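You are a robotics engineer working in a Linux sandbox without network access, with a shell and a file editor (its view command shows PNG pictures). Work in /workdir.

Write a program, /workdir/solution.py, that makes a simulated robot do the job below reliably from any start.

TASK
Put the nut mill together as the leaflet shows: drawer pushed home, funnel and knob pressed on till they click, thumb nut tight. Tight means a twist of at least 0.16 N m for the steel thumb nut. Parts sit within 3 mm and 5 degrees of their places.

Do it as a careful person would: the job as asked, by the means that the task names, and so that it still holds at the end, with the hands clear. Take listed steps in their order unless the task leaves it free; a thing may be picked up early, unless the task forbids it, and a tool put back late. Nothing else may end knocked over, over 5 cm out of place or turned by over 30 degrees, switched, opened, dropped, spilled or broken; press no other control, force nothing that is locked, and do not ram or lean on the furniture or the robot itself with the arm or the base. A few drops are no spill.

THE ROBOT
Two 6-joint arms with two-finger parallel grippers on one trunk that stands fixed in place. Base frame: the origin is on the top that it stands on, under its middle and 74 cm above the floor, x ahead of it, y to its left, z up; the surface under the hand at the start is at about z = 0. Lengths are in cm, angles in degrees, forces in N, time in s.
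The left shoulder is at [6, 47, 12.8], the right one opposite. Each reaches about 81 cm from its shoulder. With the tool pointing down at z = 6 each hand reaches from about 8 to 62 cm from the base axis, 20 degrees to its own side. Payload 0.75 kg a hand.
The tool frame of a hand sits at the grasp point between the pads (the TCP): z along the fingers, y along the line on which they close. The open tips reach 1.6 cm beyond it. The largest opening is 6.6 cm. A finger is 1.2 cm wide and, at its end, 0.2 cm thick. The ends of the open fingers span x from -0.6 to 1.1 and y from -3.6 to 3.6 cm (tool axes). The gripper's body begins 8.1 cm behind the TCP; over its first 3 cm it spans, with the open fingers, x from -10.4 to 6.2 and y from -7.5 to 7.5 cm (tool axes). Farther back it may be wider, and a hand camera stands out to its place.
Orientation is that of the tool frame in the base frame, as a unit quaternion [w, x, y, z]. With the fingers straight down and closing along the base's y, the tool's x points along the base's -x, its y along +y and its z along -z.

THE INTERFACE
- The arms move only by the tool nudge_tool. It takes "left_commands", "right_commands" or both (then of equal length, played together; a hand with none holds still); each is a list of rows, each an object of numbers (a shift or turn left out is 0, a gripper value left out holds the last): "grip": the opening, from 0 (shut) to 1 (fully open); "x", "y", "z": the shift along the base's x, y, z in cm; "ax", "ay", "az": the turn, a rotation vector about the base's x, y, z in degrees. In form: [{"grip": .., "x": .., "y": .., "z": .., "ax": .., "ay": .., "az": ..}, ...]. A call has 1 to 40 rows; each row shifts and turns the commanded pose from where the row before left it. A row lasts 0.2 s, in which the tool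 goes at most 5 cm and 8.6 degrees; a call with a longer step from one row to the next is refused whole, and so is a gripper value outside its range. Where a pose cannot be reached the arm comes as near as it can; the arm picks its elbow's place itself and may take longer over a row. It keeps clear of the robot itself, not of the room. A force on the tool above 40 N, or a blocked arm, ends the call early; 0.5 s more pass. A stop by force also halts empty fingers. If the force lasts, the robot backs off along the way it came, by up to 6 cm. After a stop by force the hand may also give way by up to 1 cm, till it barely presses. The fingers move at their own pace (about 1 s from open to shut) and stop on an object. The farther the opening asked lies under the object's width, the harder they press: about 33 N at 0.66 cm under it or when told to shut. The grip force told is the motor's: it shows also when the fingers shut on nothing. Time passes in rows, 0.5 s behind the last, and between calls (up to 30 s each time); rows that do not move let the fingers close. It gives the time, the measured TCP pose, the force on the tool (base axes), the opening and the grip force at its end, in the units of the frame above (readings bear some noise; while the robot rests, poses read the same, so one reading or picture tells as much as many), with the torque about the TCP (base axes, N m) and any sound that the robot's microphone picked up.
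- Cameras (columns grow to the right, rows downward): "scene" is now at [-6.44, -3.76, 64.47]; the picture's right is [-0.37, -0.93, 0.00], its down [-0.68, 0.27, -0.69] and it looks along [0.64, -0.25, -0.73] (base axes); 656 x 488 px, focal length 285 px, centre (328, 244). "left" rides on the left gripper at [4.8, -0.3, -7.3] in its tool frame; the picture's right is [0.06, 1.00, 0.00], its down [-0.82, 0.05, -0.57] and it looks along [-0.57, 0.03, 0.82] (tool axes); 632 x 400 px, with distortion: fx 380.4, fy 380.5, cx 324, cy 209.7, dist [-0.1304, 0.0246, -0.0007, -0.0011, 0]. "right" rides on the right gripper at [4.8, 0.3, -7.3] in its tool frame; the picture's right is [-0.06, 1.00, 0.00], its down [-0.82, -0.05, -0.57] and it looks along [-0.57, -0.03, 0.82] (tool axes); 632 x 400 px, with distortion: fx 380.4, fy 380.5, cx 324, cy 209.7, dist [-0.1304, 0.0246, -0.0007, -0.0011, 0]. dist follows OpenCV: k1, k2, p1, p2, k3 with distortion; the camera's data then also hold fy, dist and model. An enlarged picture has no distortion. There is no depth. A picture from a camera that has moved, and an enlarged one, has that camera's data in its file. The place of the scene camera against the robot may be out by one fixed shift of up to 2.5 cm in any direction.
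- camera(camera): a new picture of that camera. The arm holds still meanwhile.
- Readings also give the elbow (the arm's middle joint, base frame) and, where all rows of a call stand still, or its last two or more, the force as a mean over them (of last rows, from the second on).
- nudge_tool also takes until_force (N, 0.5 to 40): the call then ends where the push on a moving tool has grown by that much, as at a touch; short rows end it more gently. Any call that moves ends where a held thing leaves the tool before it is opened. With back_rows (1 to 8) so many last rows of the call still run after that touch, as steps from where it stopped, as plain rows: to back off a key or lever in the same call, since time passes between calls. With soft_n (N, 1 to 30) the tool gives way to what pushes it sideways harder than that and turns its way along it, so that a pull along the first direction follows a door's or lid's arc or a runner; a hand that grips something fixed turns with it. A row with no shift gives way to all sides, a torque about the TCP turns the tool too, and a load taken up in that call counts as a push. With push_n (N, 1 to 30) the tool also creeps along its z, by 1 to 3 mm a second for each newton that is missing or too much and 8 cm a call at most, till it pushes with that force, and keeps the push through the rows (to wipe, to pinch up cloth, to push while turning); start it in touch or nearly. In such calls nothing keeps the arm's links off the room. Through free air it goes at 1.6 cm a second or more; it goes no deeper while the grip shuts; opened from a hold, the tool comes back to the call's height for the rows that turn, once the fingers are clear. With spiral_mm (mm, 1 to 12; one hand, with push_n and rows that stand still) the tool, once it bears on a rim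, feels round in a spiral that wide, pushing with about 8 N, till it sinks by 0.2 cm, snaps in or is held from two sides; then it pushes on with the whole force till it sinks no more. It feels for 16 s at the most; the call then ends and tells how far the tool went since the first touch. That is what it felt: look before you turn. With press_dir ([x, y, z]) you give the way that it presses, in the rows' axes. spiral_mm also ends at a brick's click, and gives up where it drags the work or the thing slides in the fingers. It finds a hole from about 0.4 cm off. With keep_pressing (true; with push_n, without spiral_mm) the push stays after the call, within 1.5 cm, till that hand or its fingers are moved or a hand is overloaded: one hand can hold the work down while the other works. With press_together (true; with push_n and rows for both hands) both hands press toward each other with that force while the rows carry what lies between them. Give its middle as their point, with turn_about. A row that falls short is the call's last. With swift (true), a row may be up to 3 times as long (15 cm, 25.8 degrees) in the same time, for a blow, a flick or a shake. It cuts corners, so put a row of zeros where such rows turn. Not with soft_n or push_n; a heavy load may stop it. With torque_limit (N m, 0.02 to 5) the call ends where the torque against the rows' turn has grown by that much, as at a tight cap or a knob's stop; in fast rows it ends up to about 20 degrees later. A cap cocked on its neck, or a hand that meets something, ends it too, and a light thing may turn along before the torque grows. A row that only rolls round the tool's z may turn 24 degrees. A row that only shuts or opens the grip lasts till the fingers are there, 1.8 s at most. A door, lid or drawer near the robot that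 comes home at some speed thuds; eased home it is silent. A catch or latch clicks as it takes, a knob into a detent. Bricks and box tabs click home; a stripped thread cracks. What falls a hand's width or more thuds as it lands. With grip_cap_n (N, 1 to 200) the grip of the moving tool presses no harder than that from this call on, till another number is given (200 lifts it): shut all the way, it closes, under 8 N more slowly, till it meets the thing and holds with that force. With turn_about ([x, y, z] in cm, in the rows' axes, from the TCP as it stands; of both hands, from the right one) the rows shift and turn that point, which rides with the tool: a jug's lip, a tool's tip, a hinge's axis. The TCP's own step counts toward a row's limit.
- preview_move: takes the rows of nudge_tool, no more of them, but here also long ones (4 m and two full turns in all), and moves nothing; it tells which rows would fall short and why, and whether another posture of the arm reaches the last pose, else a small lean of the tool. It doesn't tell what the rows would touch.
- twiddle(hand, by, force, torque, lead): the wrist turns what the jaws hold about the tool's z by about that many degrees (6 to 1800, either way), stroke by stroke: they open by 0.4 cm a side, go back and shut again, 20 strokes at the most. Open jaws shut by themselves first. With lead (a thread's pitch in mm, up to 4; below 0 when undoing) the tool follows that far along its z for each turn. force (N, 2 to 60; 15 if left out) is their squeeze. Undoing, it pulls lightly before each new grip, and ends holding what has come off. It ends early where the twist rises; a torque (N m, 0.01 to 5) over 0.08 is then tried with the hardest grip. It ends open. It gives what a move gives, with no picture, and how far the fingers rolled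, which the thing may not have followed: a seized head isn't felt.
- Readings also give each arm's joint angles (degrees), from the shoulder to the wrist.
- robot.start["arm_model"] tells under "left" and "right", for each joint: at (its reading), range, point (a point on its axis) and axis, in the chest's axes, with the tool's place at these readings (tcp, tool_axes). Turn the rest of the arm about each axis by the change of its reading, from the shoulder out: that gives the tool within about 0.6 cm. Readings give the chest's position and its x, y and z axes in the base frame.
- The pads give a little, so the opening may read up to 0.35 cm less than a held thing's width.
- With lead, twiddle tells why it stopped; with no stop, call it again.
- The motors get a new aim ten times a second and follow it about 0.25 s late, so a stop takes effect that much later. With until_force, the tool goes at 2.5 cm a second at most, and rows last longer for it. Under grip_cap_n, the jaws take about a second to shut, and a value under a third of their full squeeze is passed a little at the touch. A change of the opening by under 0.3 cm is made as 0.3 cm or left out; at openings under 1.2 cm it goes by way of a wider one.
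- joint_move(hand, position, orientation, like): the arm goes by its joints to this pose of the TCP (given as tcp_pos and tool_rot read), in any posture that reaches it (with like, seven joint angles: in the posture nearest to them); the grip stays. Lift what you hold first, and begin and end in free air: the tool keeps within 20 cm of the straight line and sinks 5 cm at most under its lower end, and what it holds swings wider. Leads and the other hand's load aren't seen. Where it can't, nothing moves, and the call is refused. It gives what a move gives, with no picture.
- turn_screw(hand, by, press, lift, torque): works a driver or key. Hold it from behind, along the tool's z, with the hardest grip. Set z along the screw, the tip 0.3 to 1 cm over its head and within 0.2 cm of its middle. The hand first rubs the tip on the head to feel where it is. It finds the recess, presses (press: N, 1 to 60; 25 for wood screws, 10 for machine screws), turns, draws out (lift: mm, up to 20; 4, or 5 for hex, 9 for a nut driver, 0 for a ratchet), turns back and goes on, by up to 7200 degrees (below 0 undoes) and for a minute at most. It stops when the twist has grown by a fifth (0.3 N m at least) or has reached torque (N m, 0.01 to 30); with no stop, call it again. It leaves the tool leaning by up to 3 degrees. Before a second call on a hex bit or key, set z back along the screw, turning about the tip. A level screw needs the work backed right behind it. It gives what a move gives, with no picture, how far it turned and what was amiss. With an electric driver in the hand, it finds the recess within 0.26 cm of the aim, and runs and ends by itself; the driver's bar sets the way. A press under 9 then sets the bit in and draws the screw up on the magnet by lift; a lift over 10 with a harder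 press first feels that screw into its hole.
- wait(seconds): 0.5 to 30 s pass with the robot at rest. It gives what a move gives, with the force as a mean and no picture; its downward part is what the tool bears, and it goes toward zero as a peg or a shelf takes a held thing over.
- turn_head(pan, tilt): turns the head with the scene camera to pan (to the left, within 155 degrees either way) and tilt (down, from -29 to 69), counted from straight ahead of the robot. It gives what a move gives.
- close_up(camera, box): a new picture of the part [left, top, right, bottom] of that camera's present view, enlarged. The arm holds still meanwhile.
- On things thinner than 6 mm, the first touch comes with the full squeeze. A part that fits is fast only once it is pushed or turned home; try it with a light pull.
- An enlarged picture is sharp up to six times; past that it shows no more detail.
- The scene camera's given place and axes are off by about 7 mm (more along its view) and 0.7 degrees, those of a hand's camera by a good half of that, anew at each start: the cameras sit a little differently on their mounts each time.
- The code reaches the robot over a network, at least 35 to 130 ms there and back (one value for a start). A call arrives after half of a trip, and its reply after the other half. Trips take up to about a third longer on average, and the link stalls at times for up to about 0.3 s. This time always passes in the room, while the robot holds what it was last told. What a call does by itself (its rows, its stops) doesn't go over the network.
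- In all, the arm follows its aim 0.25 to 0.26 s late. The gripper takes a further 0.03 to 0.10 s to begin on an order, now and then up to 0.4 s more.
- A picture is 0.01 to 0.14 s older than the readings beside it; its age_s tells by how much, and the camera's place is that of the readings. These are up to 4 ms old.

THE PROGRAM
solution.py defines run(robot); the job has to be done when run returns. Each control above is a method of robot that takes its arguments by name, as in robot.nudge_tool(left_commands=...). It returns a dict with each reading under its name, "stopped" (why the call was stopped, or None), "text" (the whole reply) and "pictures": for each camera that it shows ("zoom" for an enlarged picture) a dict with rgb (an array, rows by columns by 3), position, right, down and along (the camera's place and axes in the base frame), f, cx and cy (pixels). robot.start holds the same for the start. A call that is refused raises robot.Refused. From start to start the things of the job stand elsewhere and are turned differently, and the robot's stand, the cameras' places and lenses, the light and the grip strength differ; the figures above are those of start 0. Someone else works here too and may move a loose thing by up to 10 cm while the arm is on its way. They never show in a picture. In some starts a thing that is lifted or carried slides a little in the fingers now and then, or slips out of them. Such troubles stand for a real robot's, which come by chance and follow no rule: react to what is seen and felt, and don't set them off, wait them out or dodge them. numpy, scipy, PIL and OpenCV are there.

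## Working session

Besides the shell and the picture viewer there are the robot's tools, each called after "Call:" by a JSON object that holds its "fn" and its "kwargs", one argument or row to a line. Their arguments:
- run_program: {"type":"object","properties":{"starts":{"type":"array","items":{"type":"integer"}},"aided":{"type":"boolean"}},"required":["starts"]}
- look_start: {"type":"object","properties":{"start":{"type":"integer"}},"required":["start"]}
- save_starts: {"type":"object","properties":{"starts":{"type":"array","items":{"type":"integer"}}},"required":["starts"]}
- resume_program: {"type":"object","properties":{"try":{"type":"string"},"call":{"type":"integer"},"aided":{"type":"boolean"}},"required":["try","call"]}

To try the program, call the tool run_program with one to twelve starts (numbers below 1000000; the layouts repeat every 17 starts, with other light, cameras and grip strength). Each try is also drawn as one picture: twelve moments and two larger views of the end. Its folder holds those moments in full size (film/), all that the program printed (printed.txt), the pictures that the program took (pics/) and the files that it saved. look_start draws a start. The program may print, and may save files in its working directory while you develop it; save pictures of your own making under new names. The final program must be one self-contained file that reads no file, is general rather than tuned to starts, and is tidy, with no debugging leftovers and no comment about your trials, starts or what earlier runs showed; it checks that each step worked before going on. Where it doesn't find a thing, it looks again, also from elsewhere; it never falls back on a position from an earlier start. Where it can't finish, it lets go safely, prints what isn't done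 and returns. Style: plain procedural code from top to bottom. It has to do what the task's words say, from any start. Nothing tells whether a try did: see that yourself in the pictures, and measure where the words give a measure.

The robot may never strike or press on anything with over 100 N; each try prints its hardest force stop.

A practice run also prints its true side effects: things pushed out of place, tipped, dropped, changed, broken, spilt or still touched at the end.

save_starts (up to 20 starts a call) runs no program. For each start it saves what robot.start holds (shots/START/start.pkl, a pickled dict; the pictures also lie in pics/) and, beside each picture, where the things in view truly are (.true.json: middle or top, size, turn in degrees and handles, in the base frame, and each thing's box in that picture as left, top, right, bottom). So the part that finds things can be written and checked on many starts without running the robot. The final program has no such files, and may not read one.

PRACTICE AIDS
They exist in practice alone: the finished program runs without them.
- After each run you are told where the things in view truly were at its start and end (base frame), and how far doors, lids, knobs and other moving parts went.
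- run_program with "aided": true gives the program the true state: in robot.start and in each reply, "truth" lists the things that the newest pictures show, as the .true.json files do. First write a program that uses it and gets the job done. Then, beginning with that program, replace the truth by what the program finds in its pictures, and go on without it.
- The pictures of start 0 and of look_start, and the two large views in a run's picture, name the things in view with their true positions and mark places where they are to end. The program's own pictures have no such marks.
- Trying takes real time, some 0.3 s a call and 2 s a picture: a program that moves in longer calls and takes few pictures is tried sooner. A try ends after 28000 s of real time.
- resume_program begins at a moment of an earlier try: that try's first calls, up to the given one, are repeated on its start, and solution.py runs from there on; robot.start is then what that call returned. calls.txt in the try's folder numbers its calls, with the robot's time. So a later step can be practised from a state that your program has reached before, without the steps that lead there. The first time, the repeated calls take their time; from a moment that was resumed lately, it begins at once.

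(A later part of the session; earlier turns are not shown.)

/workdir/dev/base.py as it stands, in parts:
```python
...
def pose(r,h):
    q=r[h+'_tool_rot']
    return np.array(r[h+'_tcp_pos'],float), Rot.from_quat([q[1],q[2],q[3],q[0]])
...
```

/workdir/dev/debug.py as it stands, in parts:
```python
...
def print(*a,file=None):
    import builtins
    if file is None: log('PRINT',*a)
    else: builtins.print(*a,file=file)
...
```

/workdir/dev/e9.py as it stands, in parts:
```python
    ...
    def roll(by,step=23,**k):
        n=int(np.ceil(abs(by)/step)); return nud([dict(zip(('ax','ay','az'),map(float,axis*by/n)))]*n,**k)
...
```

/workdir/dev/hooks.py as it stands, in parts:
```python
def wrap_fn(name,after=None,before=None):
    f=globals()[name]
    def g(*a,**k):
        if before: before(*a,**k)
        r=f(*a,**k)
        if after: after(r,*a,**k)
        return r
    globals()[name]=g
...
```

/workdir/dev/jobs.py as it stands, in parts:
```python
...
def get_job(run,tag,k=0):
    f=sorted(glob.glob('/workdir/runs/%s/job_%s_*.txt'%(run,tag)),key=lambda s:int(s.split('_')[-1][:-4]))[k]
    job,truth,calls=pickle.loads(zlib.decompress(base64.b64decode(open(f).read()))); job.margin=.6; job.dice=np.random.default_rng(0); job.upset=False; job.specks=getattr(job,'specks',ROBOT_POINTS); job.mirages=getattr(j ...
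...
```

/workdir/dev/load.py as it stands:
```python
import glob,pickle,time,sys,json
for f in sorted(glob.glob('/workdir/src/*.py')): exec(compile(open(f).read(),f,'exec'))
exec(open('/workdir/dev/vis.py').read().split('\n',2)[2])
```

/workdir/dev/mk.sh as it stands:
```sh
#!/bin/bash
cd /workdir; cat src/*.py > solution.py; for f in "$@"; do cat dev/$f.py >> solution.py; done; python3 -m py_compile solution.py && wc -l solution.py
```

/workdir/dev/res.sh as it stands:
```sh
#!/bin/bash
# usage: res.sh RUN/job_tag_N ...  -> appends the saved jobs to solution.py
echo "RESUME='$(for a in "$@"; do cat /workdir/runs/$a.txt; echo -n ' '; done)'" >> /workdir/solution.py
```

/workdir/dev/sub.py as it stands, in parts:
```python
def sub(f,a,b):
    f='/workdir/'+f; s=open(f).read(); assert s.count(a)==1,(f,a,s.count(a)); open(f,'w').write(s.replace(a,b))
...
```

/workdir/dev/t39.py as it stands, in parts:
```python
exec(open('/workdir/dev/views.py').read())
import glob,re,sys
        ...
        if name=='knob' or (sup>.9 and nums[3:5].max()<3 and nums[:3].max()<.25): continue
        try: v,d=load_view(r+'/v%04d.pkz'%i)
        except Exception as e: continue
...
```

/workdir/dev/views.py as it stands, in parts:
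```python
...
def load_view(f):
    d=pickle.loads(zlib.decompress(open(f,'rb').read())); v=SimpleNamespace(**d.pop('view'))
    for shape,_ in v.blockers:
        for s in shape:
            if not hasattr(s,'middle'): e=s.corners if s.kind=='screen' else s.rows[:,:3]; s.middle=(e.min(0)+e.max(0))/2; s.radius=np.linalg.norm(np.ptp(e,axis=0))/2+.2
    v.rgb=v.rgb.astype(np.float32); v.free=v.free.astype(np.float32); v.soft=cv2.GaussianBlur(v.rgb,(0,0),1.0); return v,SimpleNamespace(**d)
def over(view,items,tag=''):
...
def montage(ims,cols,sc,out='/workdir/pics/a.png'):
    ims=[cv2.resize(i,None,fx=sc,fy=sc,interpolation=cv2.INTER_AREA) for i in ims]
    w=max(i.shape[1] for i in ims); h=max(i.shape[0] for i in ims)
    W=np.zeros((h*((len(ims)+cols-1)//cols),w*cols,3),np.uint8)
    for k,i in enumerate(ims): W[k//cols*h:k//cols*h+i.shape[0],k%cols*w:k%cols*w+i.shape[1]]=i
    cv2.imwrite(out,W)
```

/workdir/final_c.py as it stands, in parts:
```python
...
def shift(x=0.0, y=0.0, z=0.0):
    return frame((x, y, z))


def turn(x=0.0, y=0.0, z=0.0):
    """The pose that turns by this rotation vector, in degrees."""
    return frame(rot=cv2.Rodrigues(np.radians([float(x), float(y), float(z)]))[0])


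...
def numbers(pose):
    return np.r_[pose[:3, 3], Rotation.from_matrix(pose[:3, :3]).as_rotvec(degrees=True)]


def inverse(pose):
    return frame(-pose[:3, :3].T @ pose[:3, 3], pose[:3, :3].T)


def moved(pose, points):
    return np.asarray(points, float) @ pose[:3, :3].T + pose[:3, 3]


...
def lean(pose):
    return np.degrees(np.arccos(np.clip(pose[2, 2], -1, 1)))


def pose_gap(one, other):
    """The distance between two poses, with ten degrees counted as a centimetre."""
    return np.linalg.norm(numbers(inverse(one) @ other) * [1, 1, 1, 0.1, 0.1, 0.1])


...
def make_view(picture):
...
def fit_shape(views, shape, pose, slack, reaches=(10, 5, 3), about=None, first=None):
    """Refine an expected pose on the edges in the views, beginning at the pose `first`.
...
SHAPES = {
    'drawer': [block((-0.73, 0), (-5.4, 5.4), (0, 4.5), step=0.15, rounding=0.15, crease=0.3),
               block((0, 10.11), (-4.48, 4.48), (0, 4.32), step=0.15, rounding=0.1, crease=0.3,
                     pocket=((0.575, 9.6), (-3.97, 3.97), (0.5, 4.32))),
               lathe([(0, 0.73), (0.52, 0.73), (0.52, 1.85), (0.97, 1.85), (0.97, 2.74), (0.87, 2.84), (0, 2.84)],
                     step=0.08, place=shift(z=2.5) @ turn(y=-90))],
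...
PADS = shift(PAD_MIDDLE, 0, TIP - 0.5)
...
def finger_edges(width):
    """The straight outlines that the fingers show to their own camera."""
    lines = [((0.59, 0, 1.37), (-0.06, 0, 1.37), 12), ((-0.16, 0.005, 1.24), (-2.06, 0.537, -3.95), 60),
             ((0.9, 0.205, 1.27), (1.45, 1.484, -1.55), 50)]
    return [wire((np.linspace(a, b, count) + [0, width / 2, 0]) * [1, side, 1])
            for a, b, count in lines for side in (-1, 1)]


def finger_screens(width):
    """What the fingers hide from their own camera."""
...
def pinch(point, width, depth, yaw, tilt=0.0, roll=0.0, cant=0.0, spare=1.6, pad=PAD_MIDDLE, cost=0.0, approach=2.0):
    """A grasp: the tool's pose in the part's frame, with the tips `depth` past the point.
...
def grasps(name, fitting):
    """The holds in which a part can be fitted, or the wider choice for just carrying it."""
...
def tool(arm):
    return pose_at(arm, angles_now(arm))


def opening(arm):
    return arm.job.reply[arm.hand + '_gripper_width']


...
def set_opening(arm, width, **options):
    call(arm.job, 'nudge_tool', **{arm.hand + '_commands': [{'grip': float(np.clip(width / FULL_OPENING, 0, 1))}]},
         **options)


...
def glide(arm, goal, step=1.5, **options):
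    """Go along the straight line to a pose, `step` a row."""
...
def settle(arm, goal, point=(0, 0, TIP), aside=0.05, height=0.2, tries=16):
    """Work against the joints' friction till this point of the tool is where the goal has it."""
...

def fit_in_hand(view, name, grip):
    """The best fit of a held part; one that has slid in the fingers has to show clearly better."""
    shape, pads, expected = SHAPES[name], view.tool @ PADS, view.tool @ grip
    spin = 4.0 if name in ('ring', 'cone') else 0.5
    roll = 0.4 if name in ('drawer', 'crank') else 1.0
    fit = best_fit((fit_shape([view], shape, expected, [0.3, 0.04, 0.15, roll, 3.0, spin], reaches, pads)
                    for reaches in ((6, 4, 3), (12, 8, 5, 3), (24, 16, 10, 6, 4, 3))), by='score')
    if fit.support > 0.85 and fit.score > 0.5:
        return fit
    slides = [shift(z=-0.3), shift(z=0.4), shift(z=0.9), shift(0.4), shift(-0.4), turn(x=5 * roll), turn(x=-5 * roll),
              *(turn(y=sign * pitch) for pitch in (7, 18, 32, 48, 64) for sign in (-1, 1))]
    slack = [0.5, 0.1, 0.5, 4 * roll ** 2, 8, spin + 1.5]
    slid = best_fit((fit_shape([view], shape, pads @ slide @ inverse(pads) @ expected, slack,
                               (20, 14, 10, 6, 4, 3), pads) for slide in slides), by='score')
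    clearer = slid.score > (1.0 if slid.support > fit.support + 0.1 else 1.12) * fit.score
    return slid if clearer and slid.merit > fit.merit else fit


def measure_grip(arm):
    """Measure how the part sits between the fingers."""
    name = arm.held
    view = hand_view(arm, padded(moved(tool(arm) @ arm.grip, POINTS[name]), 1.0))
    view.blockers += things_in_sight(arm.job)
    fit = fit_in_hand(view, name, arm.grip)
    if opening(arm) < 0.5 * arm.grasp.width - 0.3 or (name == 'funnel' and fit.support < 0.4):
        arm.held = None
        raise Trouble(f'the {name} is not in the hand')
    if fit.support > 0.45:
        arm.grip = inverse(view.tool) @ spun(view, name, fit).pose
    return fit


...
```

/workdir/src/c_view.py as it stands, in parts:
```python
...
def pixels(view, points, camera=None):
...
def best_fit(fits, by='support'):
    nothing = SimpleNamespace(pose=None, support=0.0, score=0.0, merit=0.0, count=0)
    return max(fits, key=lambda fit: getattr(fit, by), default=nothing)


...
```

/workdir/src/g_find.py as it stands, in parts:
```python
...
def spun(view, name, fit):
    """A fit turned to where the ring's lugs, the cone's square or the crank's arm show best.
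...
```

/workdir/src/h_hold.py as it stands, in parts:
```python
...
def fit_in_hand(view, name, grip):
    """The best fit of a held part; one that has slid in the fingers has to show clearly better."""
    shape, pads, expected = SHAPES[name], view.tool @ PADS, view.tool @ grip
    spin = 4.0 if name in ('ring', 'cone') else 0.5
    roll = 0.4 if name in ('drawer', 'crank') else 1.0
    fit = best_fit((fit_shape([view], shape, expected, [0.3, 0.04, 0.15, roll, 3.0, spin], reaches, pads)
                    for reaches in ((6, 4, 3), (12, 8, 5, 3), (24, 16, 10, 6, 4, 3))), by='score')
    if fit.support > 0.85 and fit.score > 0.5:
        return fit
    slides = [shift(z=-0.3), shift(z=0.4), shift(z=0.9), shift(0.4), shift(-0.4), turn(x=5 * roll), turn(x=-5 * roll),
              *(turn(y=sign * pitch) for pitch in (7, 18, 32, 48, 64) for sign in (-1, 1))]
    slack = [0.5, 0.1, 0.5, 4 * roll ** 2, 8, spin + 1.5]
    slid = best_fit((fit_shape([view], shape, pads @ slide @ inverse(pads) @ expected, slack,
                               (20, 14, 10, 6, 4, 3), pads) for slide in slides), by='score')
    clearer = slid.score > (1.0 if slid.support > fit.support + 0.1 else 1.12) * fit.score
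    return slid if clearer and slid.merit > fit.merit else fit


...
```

View /workdir/pics/a248.png

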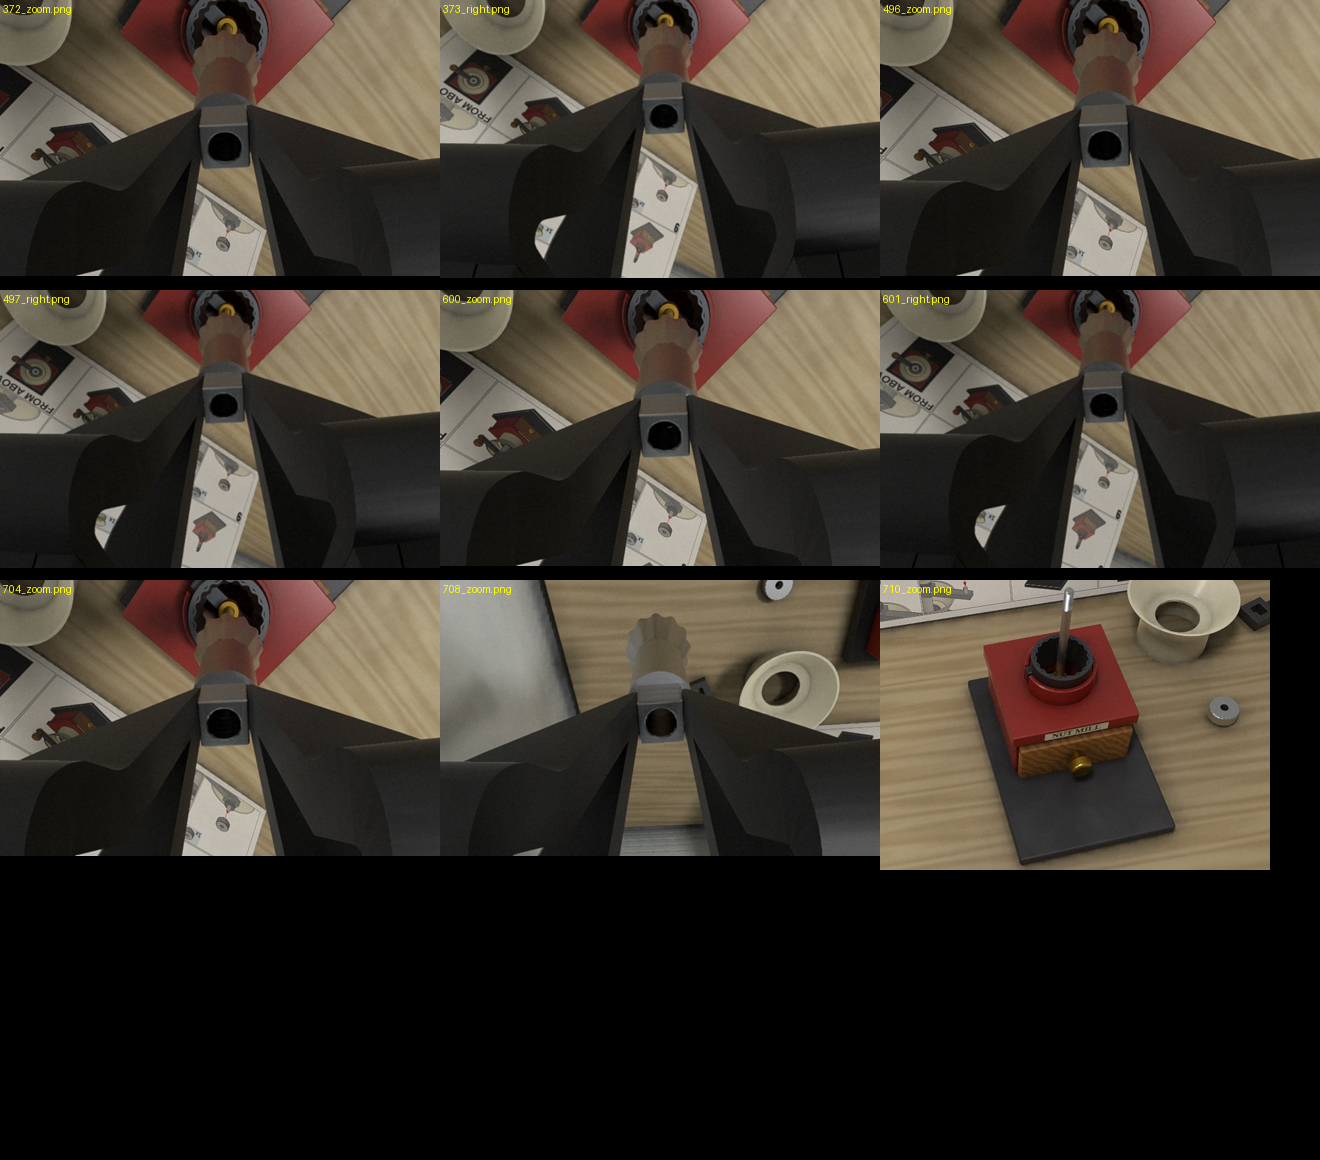

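```bash
cd /workdir && cp final_c.py solution.py; ls runs/070_start248/pics | grep -E "^3[0-4][0-9]_|^7[0-4][0-9]_" | grep png | tr '\n' ' '; cat runs/070_start248/pics/372_zoom.json | tr -d '\n ' | cut -c1-500; echo; cat runs/070_start248/pics/373_right.json | tr -d '\n ' | cut -c1-600; echo; sed -n 1,26p src/c_view.py; sed -n 14,66p src/f_look.py; sed -n 1,58p src/d_parts.py | grep -n -A3 "GATE\|ENTRY\|ENTERED\|'cone'"; head -20 dev/views.py
```

```text
315_zoom.png 317_zoom.png 318_right.png 704_zoom.png 708_zoom.png 710_zoom.png 711_scene.png 712_zoom.png 713_zoom.png 714_zoom.png 715_zoom.png 716_zoom.png 717_zoom.png 719_zoom.png 720_right.png {"position":[32.11,-21.53,34.57],"right":[-0.6706,0.7418,0.0133],"down":[0.6224,0.5529,0.5539],"along":[0.4036,0.3796,-0.8325],"f":460.5,"cx":325.9,"cy":262.0,"age_s":0.089}

{"position":[32.11,-21.51,34.58],"right":[-0.6709,0.7415,0.0132],"down":[0.622,0.5529,0.5544],"along":[0.4038,0.3801,-0.8322],"f":380.4,"cx":324.0,"cy":209.7,"fy":380.5,"dist":[-0.1304,0.0246,-0.0007,-0.0011,0],"model":"radial","age_s":0.098}


# ---------------------------------------------------------------- pictures

def make_view(picture):
    rotation = Rotation.from_matrix(np.c_[picture['right'], picture['down'], picture['along']])
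    rgb = np.asarray(picture['rgb'], np.float32)
    return SimpleNamespace(
        rgb=rgb, soft=cv2.GaussianBlur(rgb, (0, 0), 1.0), size=np.array(rgb.shape[1::-1]),
        pose=frame(picture['position'], rotation.as_matrix()), blockers=[],
        free=np.ones(rgb.shape[:2], np.float32),
        focal=np.array([picture['f'], picture.get('fy', picture['f'])]),
        centre=np.array([picture['cx'], picture['cy']]) - 0.5, dist=picture.get('dist'))


def pixels(view, points, camera=None):
    local = moved(inverse(view.pose if camera is None else camera), points)
    flat = np.clip(local[..., :2] / np.maximum(local[..., 2:], 1e-3), -1.6, 1.6)
    if view.dist is not None:
        k1, k2, p1, p2, k3 = view.dist
        x, y = flat[..., 0], flat[..., 1]
        r2 = x * x + y * y
        gain = 1 + r2 * (k1 + r2 * (k2 + r2 * k3))
        flat = np.stack([x * gain + 2 * p1 * x * y + p2 * (r2 + 2 * x * x),
                         y * gain + p1 * (r2 + 2 * y * y) + 2 * p2 * x * y], -1)
    return flat * view.focal + view.centre

def photograph(job, camera, box=None):
    if box is None:
        return make_view(call(job, 'camera', camera=camera)['pictures'][camera])
    return make_view(call(job, 'close_up', camera=camera, box=box)['pictures']['zoom'])


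def padded(points, margin):
    return np.vstack([points + margin * way for way in np.r_[np.eye(3), -np.eye(3)]])


def things_in_sight(job, without=None):
    return [(MILL, job.mill)] + [(SHAPES[name], pose) for name, pose in job.place.items() if name != without]


def arm_blockers(arm):
    """Boxes round an arm and what it holds, for telling what they hide from the scene camera."""
    angles = angles_now(arm) + arm.offsets
    forearm, pose = (arm.base @ each for each in links(arm, angles))
    upper = arm.base @ shift(*arm.shoulder) @ turn(z=angles[0]) @ turn(y=angles[1])
    hand = [block(*((hull[:, i].min(), hull[:, i + 1].max()) for i in (0, 2)), hull[:, 4], step=1.0)
            for hull in loaded_hulls(arm)]
    return [(hand, pose), ([block((-4, 4), (-5, 5), (-4, FOREARM + 3), step=2.0)], forearm),
            ([block((-4, 9), (-5.5, 5.5), (-4, UPPER_ARM + 3), step=2.0)], upper)]


def scene_view(job, points=None, most=5.5):
    """A picture from the scene camera, enlarged on the points if there are any."""
    view = photograph(job, 'scene', None if points is None else box_around(job.overview, points, most))
    view.pose = job.scene_fix @ view.pose
    view.blockers = [(ROBOT, np.eye(4))] + arm_blockers(job.left) + arm_blockers(job.right)
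    return view


def lens_at(arm, pose):
    """The hand camera's view, without a picture, for this pose of the tool."""
    lens = arm.lens
    return SimpleNamespace(pose=pose @ arm.mount, size=lens.size, focal=lens.focal, centre=lens.centre, dist=lens.dist)


def hand_view(arm, points=None, most=3.0):
    """A picture from a hand's camera, enlarged on the points if there are any."""
    view = photograph(arm.job, arm.hand, None if points is None else box_around(lens_at(arm, tool(arm)), points, most))
    view.angles, view.tool = angles_now(arm), tool(arm)
    view.pose = view.tool @ arm.mount
    fingers = finger_screens(opening(arm))
    view.blockers = [(fingers, view.tool)]
    for piece in fingers:
        rim = np.vstack([np.linspace(a, b, 12) for a, b in zip(piece.corners, np.roll(piece.corners, -1, 0))])
        cv2.fillPoly(view.free, [pixels(view, moved(view.tool, rim)).astype(np.int32)], 0.0)
    view.free = cv2.erode(view.free, np.ones((9, 9)))
    return view


29:    'cone': [lathe([(0, 0), (1.73, 0), (1.11, 2.83), (1.11, 7.24), (0, 7.24)], step=0.08, sides=0.5),
30-             block((-0.69, 0.69), (-0.69, 0.69), (7.24, 8.66), step=0.06, rounding=0.06, crease=0.5),
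31-             circle(0.47, 8.66), circle(0.47, 0)],
32-    'funnel': [lathe([(3.5, 0), (3.82, 0), (3.82, 3.4), (5.82, 6.43), (5.55, 6.43), (3.45, 3.35),
--
50:         'cone': shift(z=7.7), 'funnel': shift(z=7.47), 'crank': standing(0, 0, -90, 14.94),
51-         'washer': shift(z=16.36), 'nut': shift(z=17.2), 'knob': standing(0, 0, -90, 14.94) @ DROOP @ PIN}
52:PERIOD = {'drawer': 360, 'bush': 0, 'ring': 180, 'cone': 90, 'funnel': 0, 'crank': 360,
53-          'washer': 0, 'nut': 0, 'knob': 0}
54:ENTRY = {name: SHAFT_TOP - seat[2, 3] for name, seat in SEATS.items()} | {'drawer': 0.0, 'knob': 1.25}
55:GATE = ENTRY | {'ring': 1.96, 'funnel': 1.96, 'crank': 1.42}
56:ENTERED = {'bush': 10.5, 'ring': 0.6, 'cone': 1.0, 'funnel': 0.9, 'crank': 0.6, 'washer': 1.3, 'nut': 1.05, 'knob': 0.3}
57-
58-# The attitudes in which a part lies still once it has tipped over, and a roll from which it falls back on its base.
exec(open('/workdir/dev/load.py').read())
import zlib
np.set_printoptions(precision=2, suppress=True, linewidth=220)
def load_view(f):
    d=pickle.loads(zlib.decompress(open(f,'rb').read())); v=SimpleNamespace(**d.pop('view'))
    for shape,_ in v.blockers:
        for s in shape:
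            if not hasattr(s,'middle'): e=s.corners if s.kind=='screen' else s.rows[:,:3]; s.middle=(e.min(0)+e.max(0))/2; s.radius=np.linalg.norm(np.ptp(e,axis=0))/2+.2
    v.rgb=v.rgb.astype(np.float32); v.free=v.free.astype(np.float32); v.soft=cv2.GaussianBlur(v.rgb,(0,0),1.0); return v,SimpleNamespace(**d)
def over(view,items,tag=''):
    im=np.clip(255*(view.rgb/255)**.75,0,255).astype(np.uint8)
    for shape,pose in items:
        e=visible_edges(view,shape,pose,gap=4)
        if len(e.point)<1: continue
        find_edges(e,3); m,t=misfit(e,e.spots,1.0)
        for u,mm,tt in zip(e.spots,m,t):
            x,y=np.round(u).astype(int); im[y:y+2,x:x+2]=(0,255,0) if abs(mm)<1.5 and tt>.02 else (255,0,255)
    cv2.putText(im,tag,(3,16),0,.55,(255,255,0),1); return im[...,::-1].copy()
def montage(ims,cols,sc,out='/workdir/pics/a.png'):
    ims=[cv2.resize(i,None,fx=sc,fy=sc,interpolation=cv2.INTER_AREA) for i in ims]
```

```bash
cd /workdir && cat > dev/t43.py <<'EOF'
exec(open('/workdir/dev/jobs.py').read())
import json
from PIL import Image
job=get_job('066_start242','crank'); arm=job.right
def pic(n):
    d=json.load(open('runs/070_start248/pics/%s.json'%n)); d['rgb']=np.array(Image.open('runs/070_start248/pics/%s.png'%n).convert('RGB')); return make_view(d)
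ims=[]
g=[x for x in grasps('cone',True) if abs(x.pose[2,2]+1)<1e-3][0]
v=pic('318_right'); v0=v.pose
v.pose=arm.given_mount; shape=finger_edges(2.2)
across, slack = np.linspace(-0.8, 0.8, 5), [0.5] * 3 + [0.6] * 3
for n in ['315_zoom','317_zoom','372_zoom','496_zoom','600_zoom','704_zoom','708_zoom','719_zoom']:
    v=pic(n); v.tool=v.pose@inverse(arm.given_mount); v.pose=v.tool@arm.given_mount
    fingers=finger_screens(2.2); v.blockers=[]
    fits=[]
    for pitch in (-30,-22,-15,-8,0,8,15,22,30):
      for dz in (-0.6,0,0.6):
        grip=PADS@shift(z=dz)@turn(y=pitch)@inverse(PADS)@inverse(g.pose)
        fits.append(fit_shape([v],SHAPES['cone'],v.tool@grip,[.6,.6,.8,3,8,6],(24,16,10,6,4,3),v.tool@PADS))
    fits.sort(key=lambda f:-f.merit)
    for f in fits[:1]+[x for x in fits if pose_gap(x.pose,fits[0].pose)>0.5][:2]:
        print(n,'%.2f %.2f %.0f'%(f.support,f.score,f.merit),numbers(inverse(PADS)@inverse(v.tool)@f.pose@g.pose@PADS).round(2),'world lean %.1f'%lean(f.pose),f.pose[:3,3].round(2))
    ims.append(over(v,[(SHAPES['cone'],fits[0].pose)],n))
montage(ims,3,0.7)
EOF
export OMP_NUM_THREADS=1 OPENBLAS_NUM_THREADS=1; python3 dev/t43.py
```

```text
315_zoom 0.43 0.27 19 [  0.03  -0.06   0.71   0.99 -20.11   3.63] world lean 18.5 [38.61 -4.28  5.62]
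315_zoom 0.41 0.25 15 [ -0.12  -0.04   0.04   1.07 -16.83   3.75] world lean 15.2 [38.5  -4.38  6.19]
315_zoom 0.42 0.24 14 [ -0.08  -0.02   0.3    1.86 -17.97   0.52] world lean 16.4 [38.54 -4.34  5.96]
317_zoom 0.46 0.28 27 [ -0.14  -0.02   0.08   1.47 -16.66   2.41] world lean 16.5 [ 36.83 -17.16  21.17]
317_zoom 0.43 0.26 19 [  0.08  -0.05   0.6    1.13 -20.18   2.91] world lean 20.0 [ 36.91 -17.08  20.76]
317_zoom 0.39 0.24 12 [ -0.11  -0.    -0.5    1.73 -15.29   0.33] world lean 15.1 [ 36.71 -17.26  21.71]
372_zoom 0.40 0.25 16 [-0.07  0.05  0.53  0.03 19.99  1.86] world lean 21.5 [ 33.61 -20.    20.3 ]
372_zoom 0.44 0.26 16 [ -0.12  -0.1    0.8    0.59 -24.38   0.08] world lean 22.9 [ 36.82 -17.05  20.08]
372_zoom 0.41 0.24 11 [ -0.15  -0.01   0.77  -1.22 -25.12  -0.32] world lean 23.8 [ 36.69 -16.79  20.14]
496_zoom 0.41 0.26 20 [-0.12  0.02  0.54 -0.89 19.5   0.02] world lean 20.8 [ 33.68 -19.93  20.31]
496_zoom 0.40 0.25 15 [  0.2   -0.01  -0.75   1.35 -21.78   0.89] world lean 20.6 [ 36.51 -17.48  21.6 ]
496_zoom 0.44 0.25 13 [ -0.12  -0.01   0.8   -1.05 -24.73  -0.38] world lean 23.6 [ 36.71 -16.9   20.16]
600_zoom 0.40 0.26 17 [-0.09  0.03  0.66 -0.98 20.38  0.24] world lean 21.3 [ 33.74 -19.87  20.31]
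600_zoom 0.43 0.25 13 [ -0.06  -0.1    0.78   0.51 -24.07   0.25] world lean 23.2 [ 36.95 -17.03  20.26]
600_zoom 0.38 0.24 12 [  0.12  -0.02  -0.57   1.25 -21.37   1.19] world lean 20.5 [ 36.68 -17.33  21.51]
704_zoom 0.45 0.28 19 [ -0.11  -0.1    0.9    0.42 -24.07   0.53] world lean 22.9 [ 36.62 -17.38  20.04]
704_zoom 0.39 0.25 17 [-0.05  0.07 -0.03 -0.44 18.74  0.62] world lean 19.9 [ 33.5  -20.22  20.86]
704_zoom 0.44 0.25 15 [-0.12  0.04  0.6  -0.39 19.85  1.85] world lean 21.1 [ 33.48 -20.25  20.27]
708_zoom 0.50 0.28 23 [ -0.11  -0.16   0.87   0.72 -22.22  -0.28] world lean 23.9 [ 33.62 -47.33  26.48]
708_zoom 0.43 0.25 16 [ -0.11  -0.12   0.27   1.   -20.41  -1.31] world lean 22.1 [ 33.44 -47.3   27.  ]
708_zoom 0.44 0.22 8 [ -0.31  -0.11   0.13   1.38 -18.07  -3.3 ] world lean 19.8 [ 33.42 -47.3   27.07]
719_zoom 0.49 0.26 22 [-0.34  0.04  0.34 -0.81  6.97 -1.1 ] world lean 35.6 [ 37.7  -20.14  21.14]
719_zoom 0.46 0.28 20 [ -0.12  -0.12   0.88   1.08 -22.23  -0.33] world lean 64.9 [ 39.02 -21.71  22.81]
719_zoom 0.46 0.23 10 [  0.19  -0.03  -0.39   1.08 -21.39   2.44] world lean 64.0 [ 38.23 -20.91  23.45]
```

View /workdir/pics/a.png

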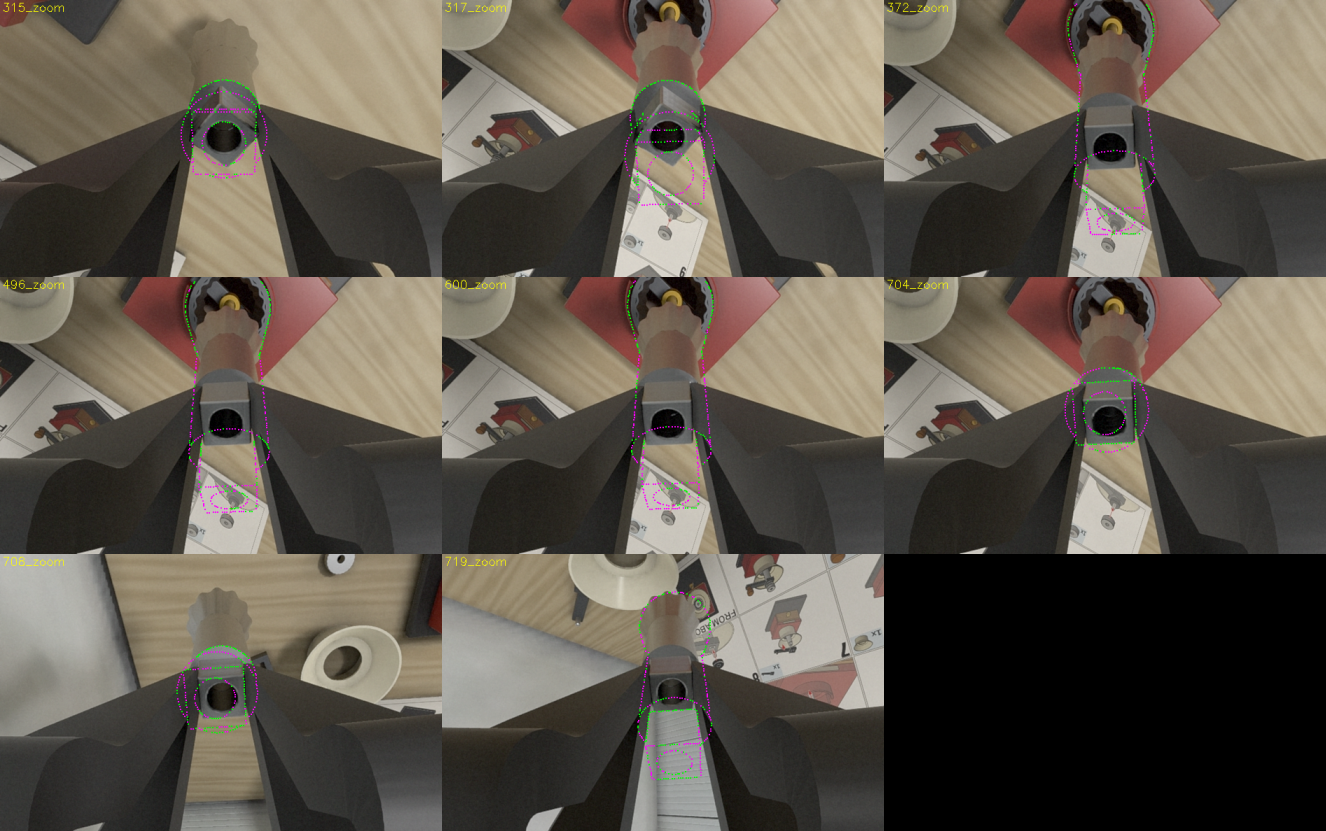

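```bash
cd /workdir && ls runs/070_start248/pics | grep png | sort -n | head -20 | tr '\n' ' '; sed -n 74,112p src/c_view.py; sed -n 87,106p src/g_find.py; cat > dev/t44.py <<'EOF'
exec(open('/workdir/dev/jobs.py').read())
import json,sys
from PIL import Image
job=get_job('066_start242','crank'); arm=job.right
def pic(n):
    d=json.load(open('runs/070_start248/pics/%s.json'%n)); d['rgb']=np.array(Image.open('runs/070_start248/pics/%s.png'%n).convert('RGB')); return make_view(d)
if not os.path.exists('dev/mount248.npy'):
    best=None
    for f in sorted(glob.glob('runs/070_start248/pics/0[0-2]*_right.png'))[:6]:
        v=pic(os.path.basename(f)[:-4]); v.pose=arm.given_mount
        across, slack = np.linspace(-0.8, 0.8, 5), [0.5] * 3 + [0.6] * 3
        fit=best_fit((fit_shape([v],finger_edges(4.6),np.eye(4),slack,(20,14,8,5,3,3),v.pose,shift(*s)) for s in itertools.product(across,across,(-.6,0,.6))),by='score')
        print(f,fit.score,numbers(fit.pose))
        if best is None or fit.score>best.score: best=fit
    np.save('dev/mount248.npy',inverse(best.pose)@arm.given_mount)
mount=np.load('dev/mount248.npy')
def hv(n,w):
    v=pic(n); v.tool=v.pose@inverse(arm.given_mount); v.pose=v.tool@mount
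    fingers=finger_screens(w); v.blockers=[(fingers,v.tool)]
    for piece in fingers:
        rim = np.vstack([np.linspace(a, b, 12) for a, b in zip(piece.corners, np.roll(piece.corners, -1, 0))])
        cv2.fillPoly(v.free, [pixels(v, moved(v.tool, rim)).astype(np.int32)], 0.0)
    v.free=cv2.erode(v.free,np.ones((9,9))); return v
g=pinch((0,0,6.0),2.22,0.8,45,0); grip=inverse(g.pose); ims=[]
for n,w in [('315_zoom',2.1),('317_zoom',2.0),('372_zoom',1.35),('496_zoom',1.35),('600_zoom',1.35),('704_zoom',1.35),('708_zoom',1.35),('719_zoom',1.35)]:
    v=hv(n,w); f=fit_in_hand(v,'cone',grip)
    if f.support>.45: grip=inverse(v.tool)@spun(v,'cone',f).pose
    print(n,'%.2f %.2f %.0f'%(f.support,f.score,f.merit),numbers(inverse(PADS)@grip@g.pose@PADS).round(2))
    ims.append(over(v,[(SHAPES['cone'],v.tool@grip)],n))
montage(ims,3,0.7)
EOF
export OMP_NUM_THREADS=1 OPENBLAS_NUM_THREADS=1; sed -i '2s/.*/import json,sys,os/' dev/t44.py; python3 dev/t44.py
```

```text
000_left.png 000_right.png 000_scene.png 010_scene.png 011_zoom.png 012_zoom.png 013_scene.png 014_scene.png 017_right.png 020_right.png 023_right.png 027_right.png 030_right.png 033_right.png 037_right.png 040_right.png 042_right.png 045_right.png 047_zoom.png 048_scene.png 

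def fit_shape(views, shape, pose, slack, reaches=(10, 5, 3), about=None, first=None):
    """Refine an expected pose on the edges in the views, beginning at the pose `first`.

    slack is the doubt along and about the axes of the frame `about` (else the shape's own).
    The result's support is the share of the shape's edges that the pictures bear out. Its score
    also weighs how clearly they show, and its merit how many they are.
    """
    slack, free, probe = np.asarray(slack, float), np.flatnonzero(slack), 1e-3
    about = pose if about is None else about
    local = inverse(about) @ pose
    result = SimpleNamespace(pose=pose if first is None else first, support=0.0, score=0.0, merit=0.0, count=0)
    state = numbers(inverse(about) @ result.pose @ inverse(local))
    prior = np.diag(slack[free] ** -2.0)
    for reach in reaches:
        sets = [visible_edges(view, shape, result.pose) for view in views]
        sets = [edges for edges in sets if len(edges.point) > 5]
        if not sets:
            break
        for edges in sets:
            find_edges(edges, reach)
        weight = np.concatenate([edges.weight for edges in sets])
        normal = np.concatenate([edges.normal for edges in sets])
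        for spread in np.geomspace(reach / 2, max(reach / 5, 0.8), 4):
            poses = [about @ motion(state + nudge) @ local for nudge in [0, *(probe * np.eye(6)[free])]]
            spots = [[pixels(edges.view, moved(each, edges.point)) for edges in sets] for each in poses]
            miss, trust = np.hstack([misfit(edges, at, spread) for edges, at in zip(sets, spots[0])])
            slope = np.stack([dot(np.vstack(at) - np.vstack(spots[0]), normal) / probe for at in spots[1:]], 1)
            pull = slope.T * trust * weight / (4 * spread ** 2)
            result.know = pull @ slope + prior
            state[free] -= np.linalg.solve(result.know, pull @ miss + prior @ state[free])
        result.pose, result.count = about @ motion(state) @ local, len(weight)
        result.support = np.sum(weight * (np.abs(miss) < 1.5) * (trust > 0.02)) / weight.sum()
        trust = np.concatenate([misfit(edges, at, 1.5)[1] for edges, at in zip(sets, spots[0])])
        result.score, result.merit = weight @ trust / weight.sum(), weight @ (trust - 0.2)
    return result


def spun(view, name, fit):
    """A fit turned to where the ring's lugs, the cone's square or the crank's arm show best.

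    A part that has tipped over may roll, so only its support is taken from that turn.
    """
    if name == 'crank' and fit.support > 0.4:
        other = best_fit((fit_shape([view], SHAPES[name], fit.pose @ turn(z=yaw), [0.1, 0.1, 0.05, 0, 0, 3], (8, 5, 3))
                          for yaw in (90, 180, 270)), by='merit')
        fit = other if other.merit > 1.15 * fit.merit + 3 else fit
    if name in ('ring', 'cone') and fit.support > 0.4:
        body, marks = SHAPES[name][:1], [solid for solid in SHAPES[name] if solid.kind == 'block']
        sight = SimpleNamespace(**{**vars(view), 'blockers': view.blockers + [(body, fit.pose)]})
        turns = [fit_shape([sight], marks, fit.pose @ turn(z=wrap(yaw, PERIOD[name])), [0, 0, 0, 0, 0, 3], (5, 3))
                 for yaw in range(0, PERIOD[name], 5)]
        best = max(turns, key=lambda each: (each.support - 0.5) * each.count + 2 * (each is turns[0]))
        pose = fit.pose if is_tipped(fit.pose) else best.pose
        fit = fit_shape([view], SHAPES[name], best.pose, [0.05, 0.05, 0.05, 0, 0, 0], (3,))
        fit.pose = pose
    return fit

runs/070_start248/pics/000_right.png 0.5406033525490164 [ 0.23 -0.99  0.09 -0.14 -0.08  0.32]
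runs/070_start248/pics/017_right.png 0.9764899985149632 [ 0.21 -0.03  0.2  -0.21 -0.13 -0.11]
runs/070_start248/pics/020_right.png 0.5158662642536204 [ 0.31  0.88 -0.1  -0.04  0.07 -0.19]
runs/070_start248/pics/023_right.png 0.48353536329726265 [ 0.42 -0.83 -0.39  0.02 -0.14  0.3 ]
runs/070_start248/pics/027_right.png 0.48470804253219185 [ 0.26  0.92  0.03 -0.12  0.01 -0.23]
315_zoom 0.40 0.26 19 [ 0.  0. -0.  0.  0.  0.]
317_zoom 0.45 0.28 22 [ 0.  0. -0.  0.  0.  0.]
372_zoom 0.45 0.26 14 [ 0.  0. -0.  0.  0.  0.]
496_zoom 0.45 0.30 23 [ 0.04 -0.03 -0.16 -2.35 16.15 -8.69]
600_zoom 0.47 0.30 22 [ 0.01  0.04  0.93 -2.72 16.31 -6.98]
704_zoom 0.50 0.35 15 [ 0.72  0.04  0.43 -6.87 80.16 -6.89]
708_zoom 0.41 0.19 -1 [ 0.72  0.04  0.43 -6.87 80.16 -6.89]
719_zoom 0.52 0.31 11 [  0.64   0.1    0.86 -10.49  78.34  -5.45]
```

View /workdir/pics/a.png

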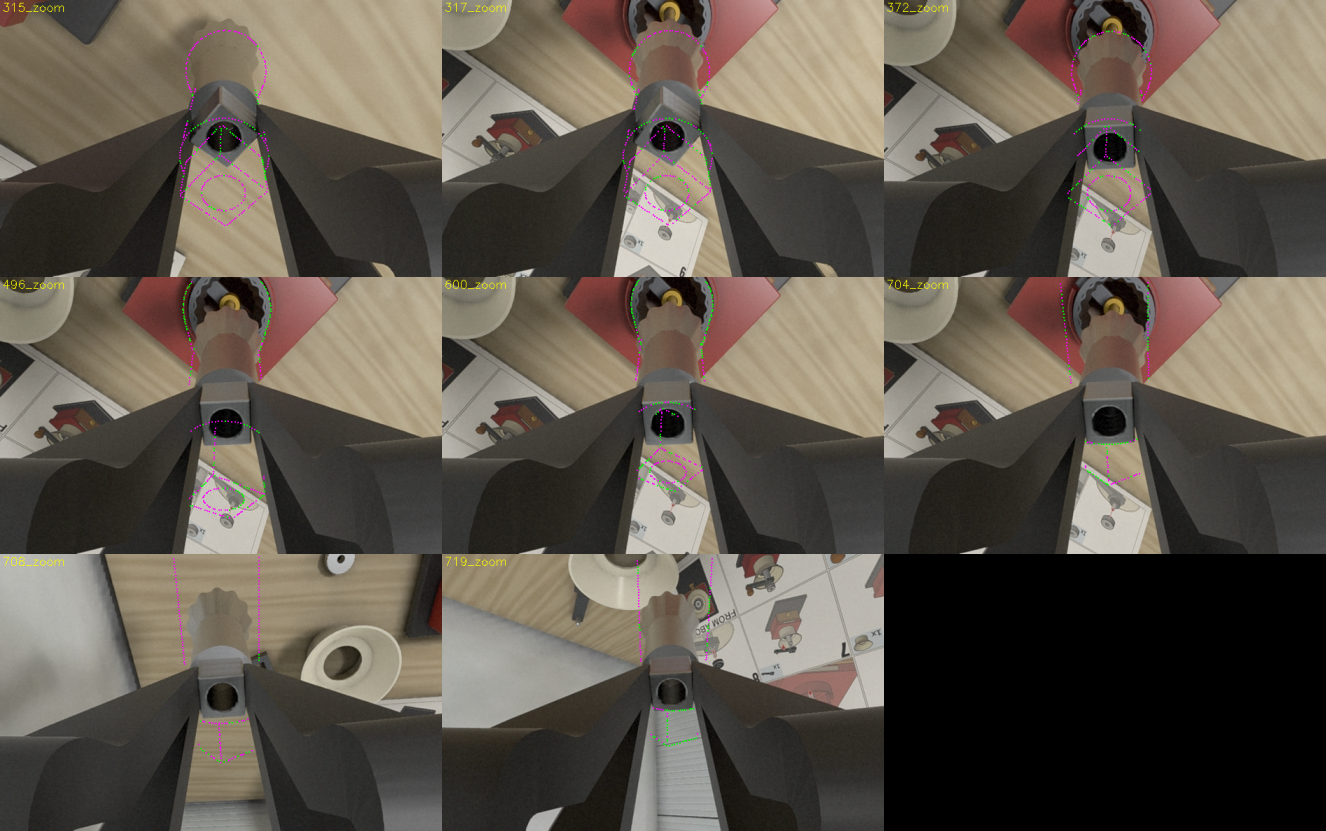

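```bash
cd /workdir && python3 - <<'EOF'
exec(open('dev/sub.py').read())
sub('src/h_hold.py','''    slack = [0.5, 0.1, 0.5, 4 * roll ** 2, 8, spin + 1.5]
''','''    if name == 'cone':  # it may slide a long way, down to its square head
        slides += [shift(z=down) @ turn(z=yaw) for down in (1.4, 1.9, 2.4, 2.9) for yaw in (0, -30, 30)]
    slack = [0.5, 0.1, 0.5, 4 * roll ** 2, 8, spin + 1.5]
''')
EOF
dev/mk.sh; export OMP_NUM_THREADS=1 OPENBLAS_NUM_THREADS=1; time python3 dev/t44.py; ls runs/06[0-2]*/v*.pkz runs/05[3-6]*/v*.pkz 2>/dev/null | wc -l
```

```text
2409 solution.py
315_zoom 0.79 0.53 105 [ 0.15 -0.03  2.24  0.78 -0.66 -3.1 ]
317_zoom 0.83 0.57 111 [ 0.15 -0.02  2.28  0.67 -0.64 -4.25]
372_zoom 0.62 0.42 55 [ -0.23  -0.     2.28   0.62  -1.34 -40.86]
496_zoom 0.83 0.57 100 [ -0.2    0.02   2.34   0.39  -1.16 -43.41]
600_zoom 0.84 0.54 95 [ -0.15   0.03   2.35  -0.28  -0.27 -43.58]
704_zoom 0.78 0.52 86 [ -0.21   0.04   2.42  -0.15  -1.16 -44.29]
708_zoom 0.83 0.51 76 [ -0.21  -0.07   2.73   2.    -0.22 -44.47]
719_zoom 0.84 0.54 75 [ -0.22  -0.06   2.77   1.81  -0.13 -43.97]
2441
real	0m10.170s
user	0m10.105s
sys	0m0.060s
```

View /workdir/pics/a.png

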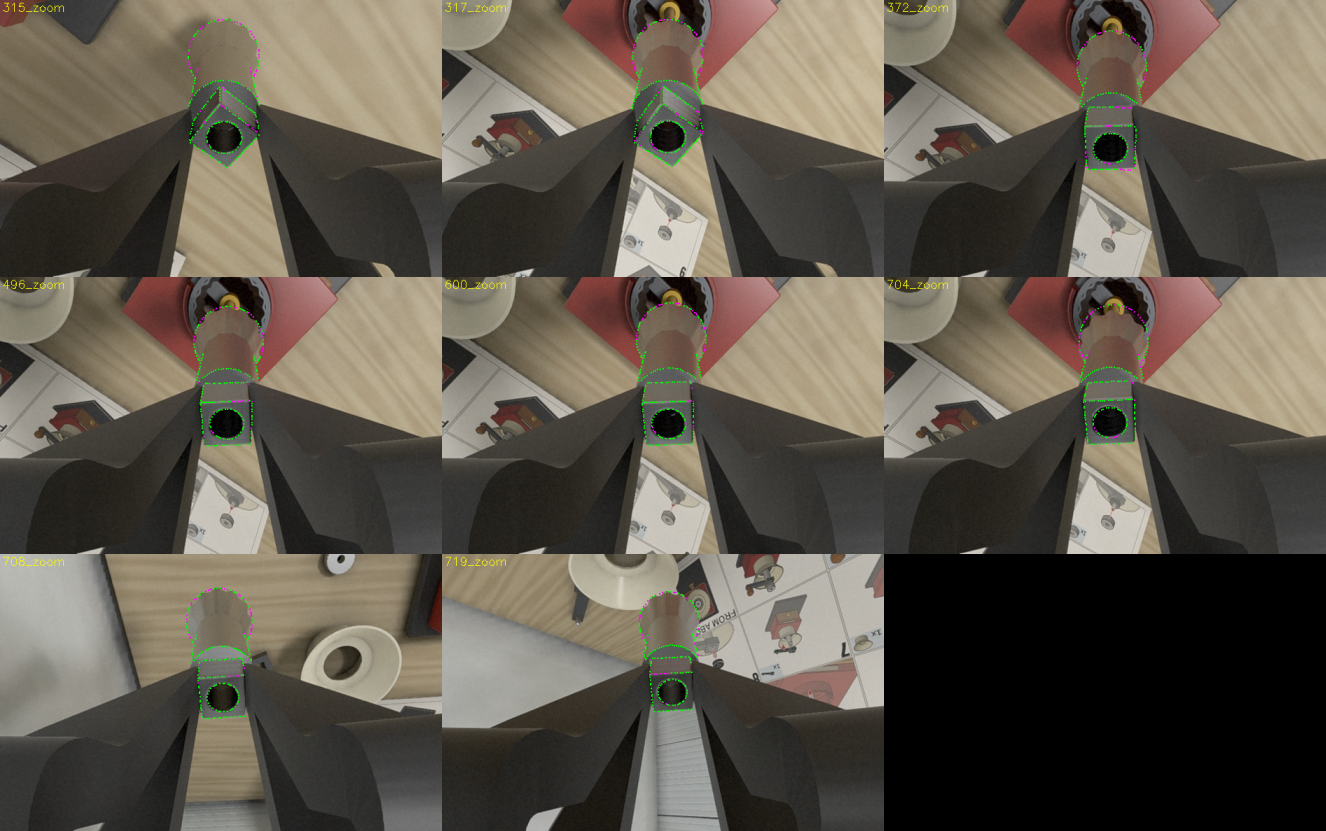

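```bash
cd /workdir && cat > dev/t45.py <<'EOF'
exec(open('/workdir/dev/views.py').read())
import re,sys
src=open('/workdir/final_c.py').read(); i=src.index('def fit_in_hand'); exec(src[i:src.index('def measure_grip')].replace('def fit_in_hand','def old_fit'))
n=0; diff=0; low=[]
for lg in sorted(glob.glob('/workdir/runs/0[4-6]*/log.txt')):
    for m in re.finditer(r'^\[(\d+)\] grip cone',open(lg).read(),re.M):
        f=lg.replace('log.txt','v%04d.pkz'%int(m.group(1)))
        try: v,d=load_view(f)
        except Exception: continue
        if d.kind!='grip': continue
        a,b=old_fit(v,'cone',d.grip),fit_in_hand(v,'cone',d.grip); n+=1
        if pose_gap(a.pose,b.pose)>0.02:
            diff+=1; print(f[14:],'w',d.w,'old %.2f %.0f new %.2f %.0f'%(a.support,a.merit,b.support,b.merit),numbers(inverse(PADS)@inverse(v.tool)@b.pose@inverse(d.grip)@PADS).round(1))
        elif b.support<.6: low.append((f[14:],round(b.support,2)))
print(n,diff,low)
EOF
export OMP_NUM_THREADS=1 OPENBLAS_NUM_THREADS=1; time timeout 560 python3 dev/t45.py
```

```text
Traceback (most recent call last):
  File "/workdir/dev/t45.py", line 11, in <module>
    a,b=old_fit(v,'cone',d.grip),fit_in_hand(v,'cone',d.grip); n+=1
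        ~~~~~~~^^^^^^^^^^^^^^^^^
  File "<string>", line 6, in old_fit
  File "/workdir/src/c_view.py", line 115, in best_fit
    return max(fits, key=lambda fit: getattr(fit, by), default=nothing)
  File "<string>", line 6, in <genexpr>
  File "/workdir/src/c_view.py", line 90, in fit_shape
    sets = [visible_edges(view, shape, result.pose) for view in views]
            ~~~~~~~~~~~~~^^^^^^^^^^^^^^^^^^^^^^^^^^
  File "/workdir/src/c_view.py", line 45, in visible_edges
    index = index[~hidden([(shape, pose)] + view.blockers, moved(pose, probe[index]), eye)]
                   ~~~~~~^^^^^^^^^^^^^^^^^^^^^^^^^^^^^^^^^^^^^^^^^^^^^^^^^^^^^^^^^^^^^^^^^
  File "/workdir/src/b_solid.py", line 156, in hidden
    mask[near] |= blocks_sight(solid, local[near], local_eye)
                  ~~~~~~~~~~~~^^^^^^^^^^^^^^^^^^^^^^^^^^^^^^^
  File "/workdir/src/b_solid.py", line 128, in blocks_sight
    for (radius, z), (wider, higher) in zip(solid.profile, solid.legs):
                                                           ^^^^^^^^^^
AttributeError: 'types.SimpleNamespace' object has no attribute 'legs'

real	0m6.591s
user	0m6.524s
sys	0m0.056s
```

```bash
cd /workdir && sed -i 's/        if d.kind!=.grip.: continue/        if d.kind!="grip" or any(s.kind=="lathe" and not hasattr(s,"legs") for sh,_ in v.blockers for s in sh): continue/' dev/t45.py; export OMP_NUM_THREADS=1 OPENBLAS_NUM_THREADS=1; time timeout 560 python3 dev/t45.py
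```

```text
130 0 []
real	4m36.309s
user	4m35.817s
sys	0m0.214s
```

```bash
cd /workdir && cat > dev/e24.py <<'EOF'

class Enough(BaseException): pass
DBG.did=False
def _hi(r,arm,name,grasp):
    if name=='cone' and arm.fitting is False and arm.hand=='right' and not DBG.did:
        DBG.did=True; set_opening(arm,3.4); g=shift(z=2.25)@tool(arm); glide(arm,g); settle(arm,g); set_opening(arm,0.0); log('INJECT high hold',opening(arm))
wrap_fn('close_on',_hi)
def _stop(job,name):
    if name=='funnel': raise Enough()
wrap_fn('install',None,_stop)
def _nos(job,names):
    if any(n not in job.place for n in names): raise Enough()
wrap_fn('search',None,_nos)
EOF
for r in 062_start123 062_start121 062_start120; do ls runs/$r | grep job_cone; grep -A3 "===== cone" runs/$r/log.txt | cut -c1-100; done
```

```text
job_cone_288.txt
[288] ===== cone t 527.3 446
[288] relay cone left 15.00 -9.00 0 margin 0.6
[288] take left cone cost 0.0 [-41.  33.  72.  -3.  72.   2.]
[291] fit_near cone 0.83 430 -0.21 0.38 -0.09 0.06 o 37
job_cone_270.txt
[270] ===== cone t 460.9 387
[270] relay cone left 15.00 -3.00 -30 margin 0.6
[270] take left cone cost 0.0 [-36.  35.  70.   0.  77.   1.]
[272] fit_near cone 0.85 422 -0.23 -0.13 0.21 1.34 o 31
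job_cone_308.txt
[308] ===== cone t 578.1 503
[308] take right cone cost 0.0 [61. 34. 72. -0. 75.  4.]
[310] fit_near cone 0.79 411 -0.02 0.05 -0.01 -1.08 o 38
[313]  settle True 1 0.08 0.10 -0.13
```

```bash
cd /workdir && grep -E "^(30[4-9]) " runs/062_start120/calls.txt; dev/mk.sh debug hooks e24; dev/res.sh 062_start120/job_cone_308
```

```text
304 569.9 s nudge_tool
305 570.9 s nudge_tool
306 573.8 s nudge_tool
307 578.1 s nudge_tool
308 578.1 s close_up
309 589.6 s nudge_tool
2599 solution.py
```

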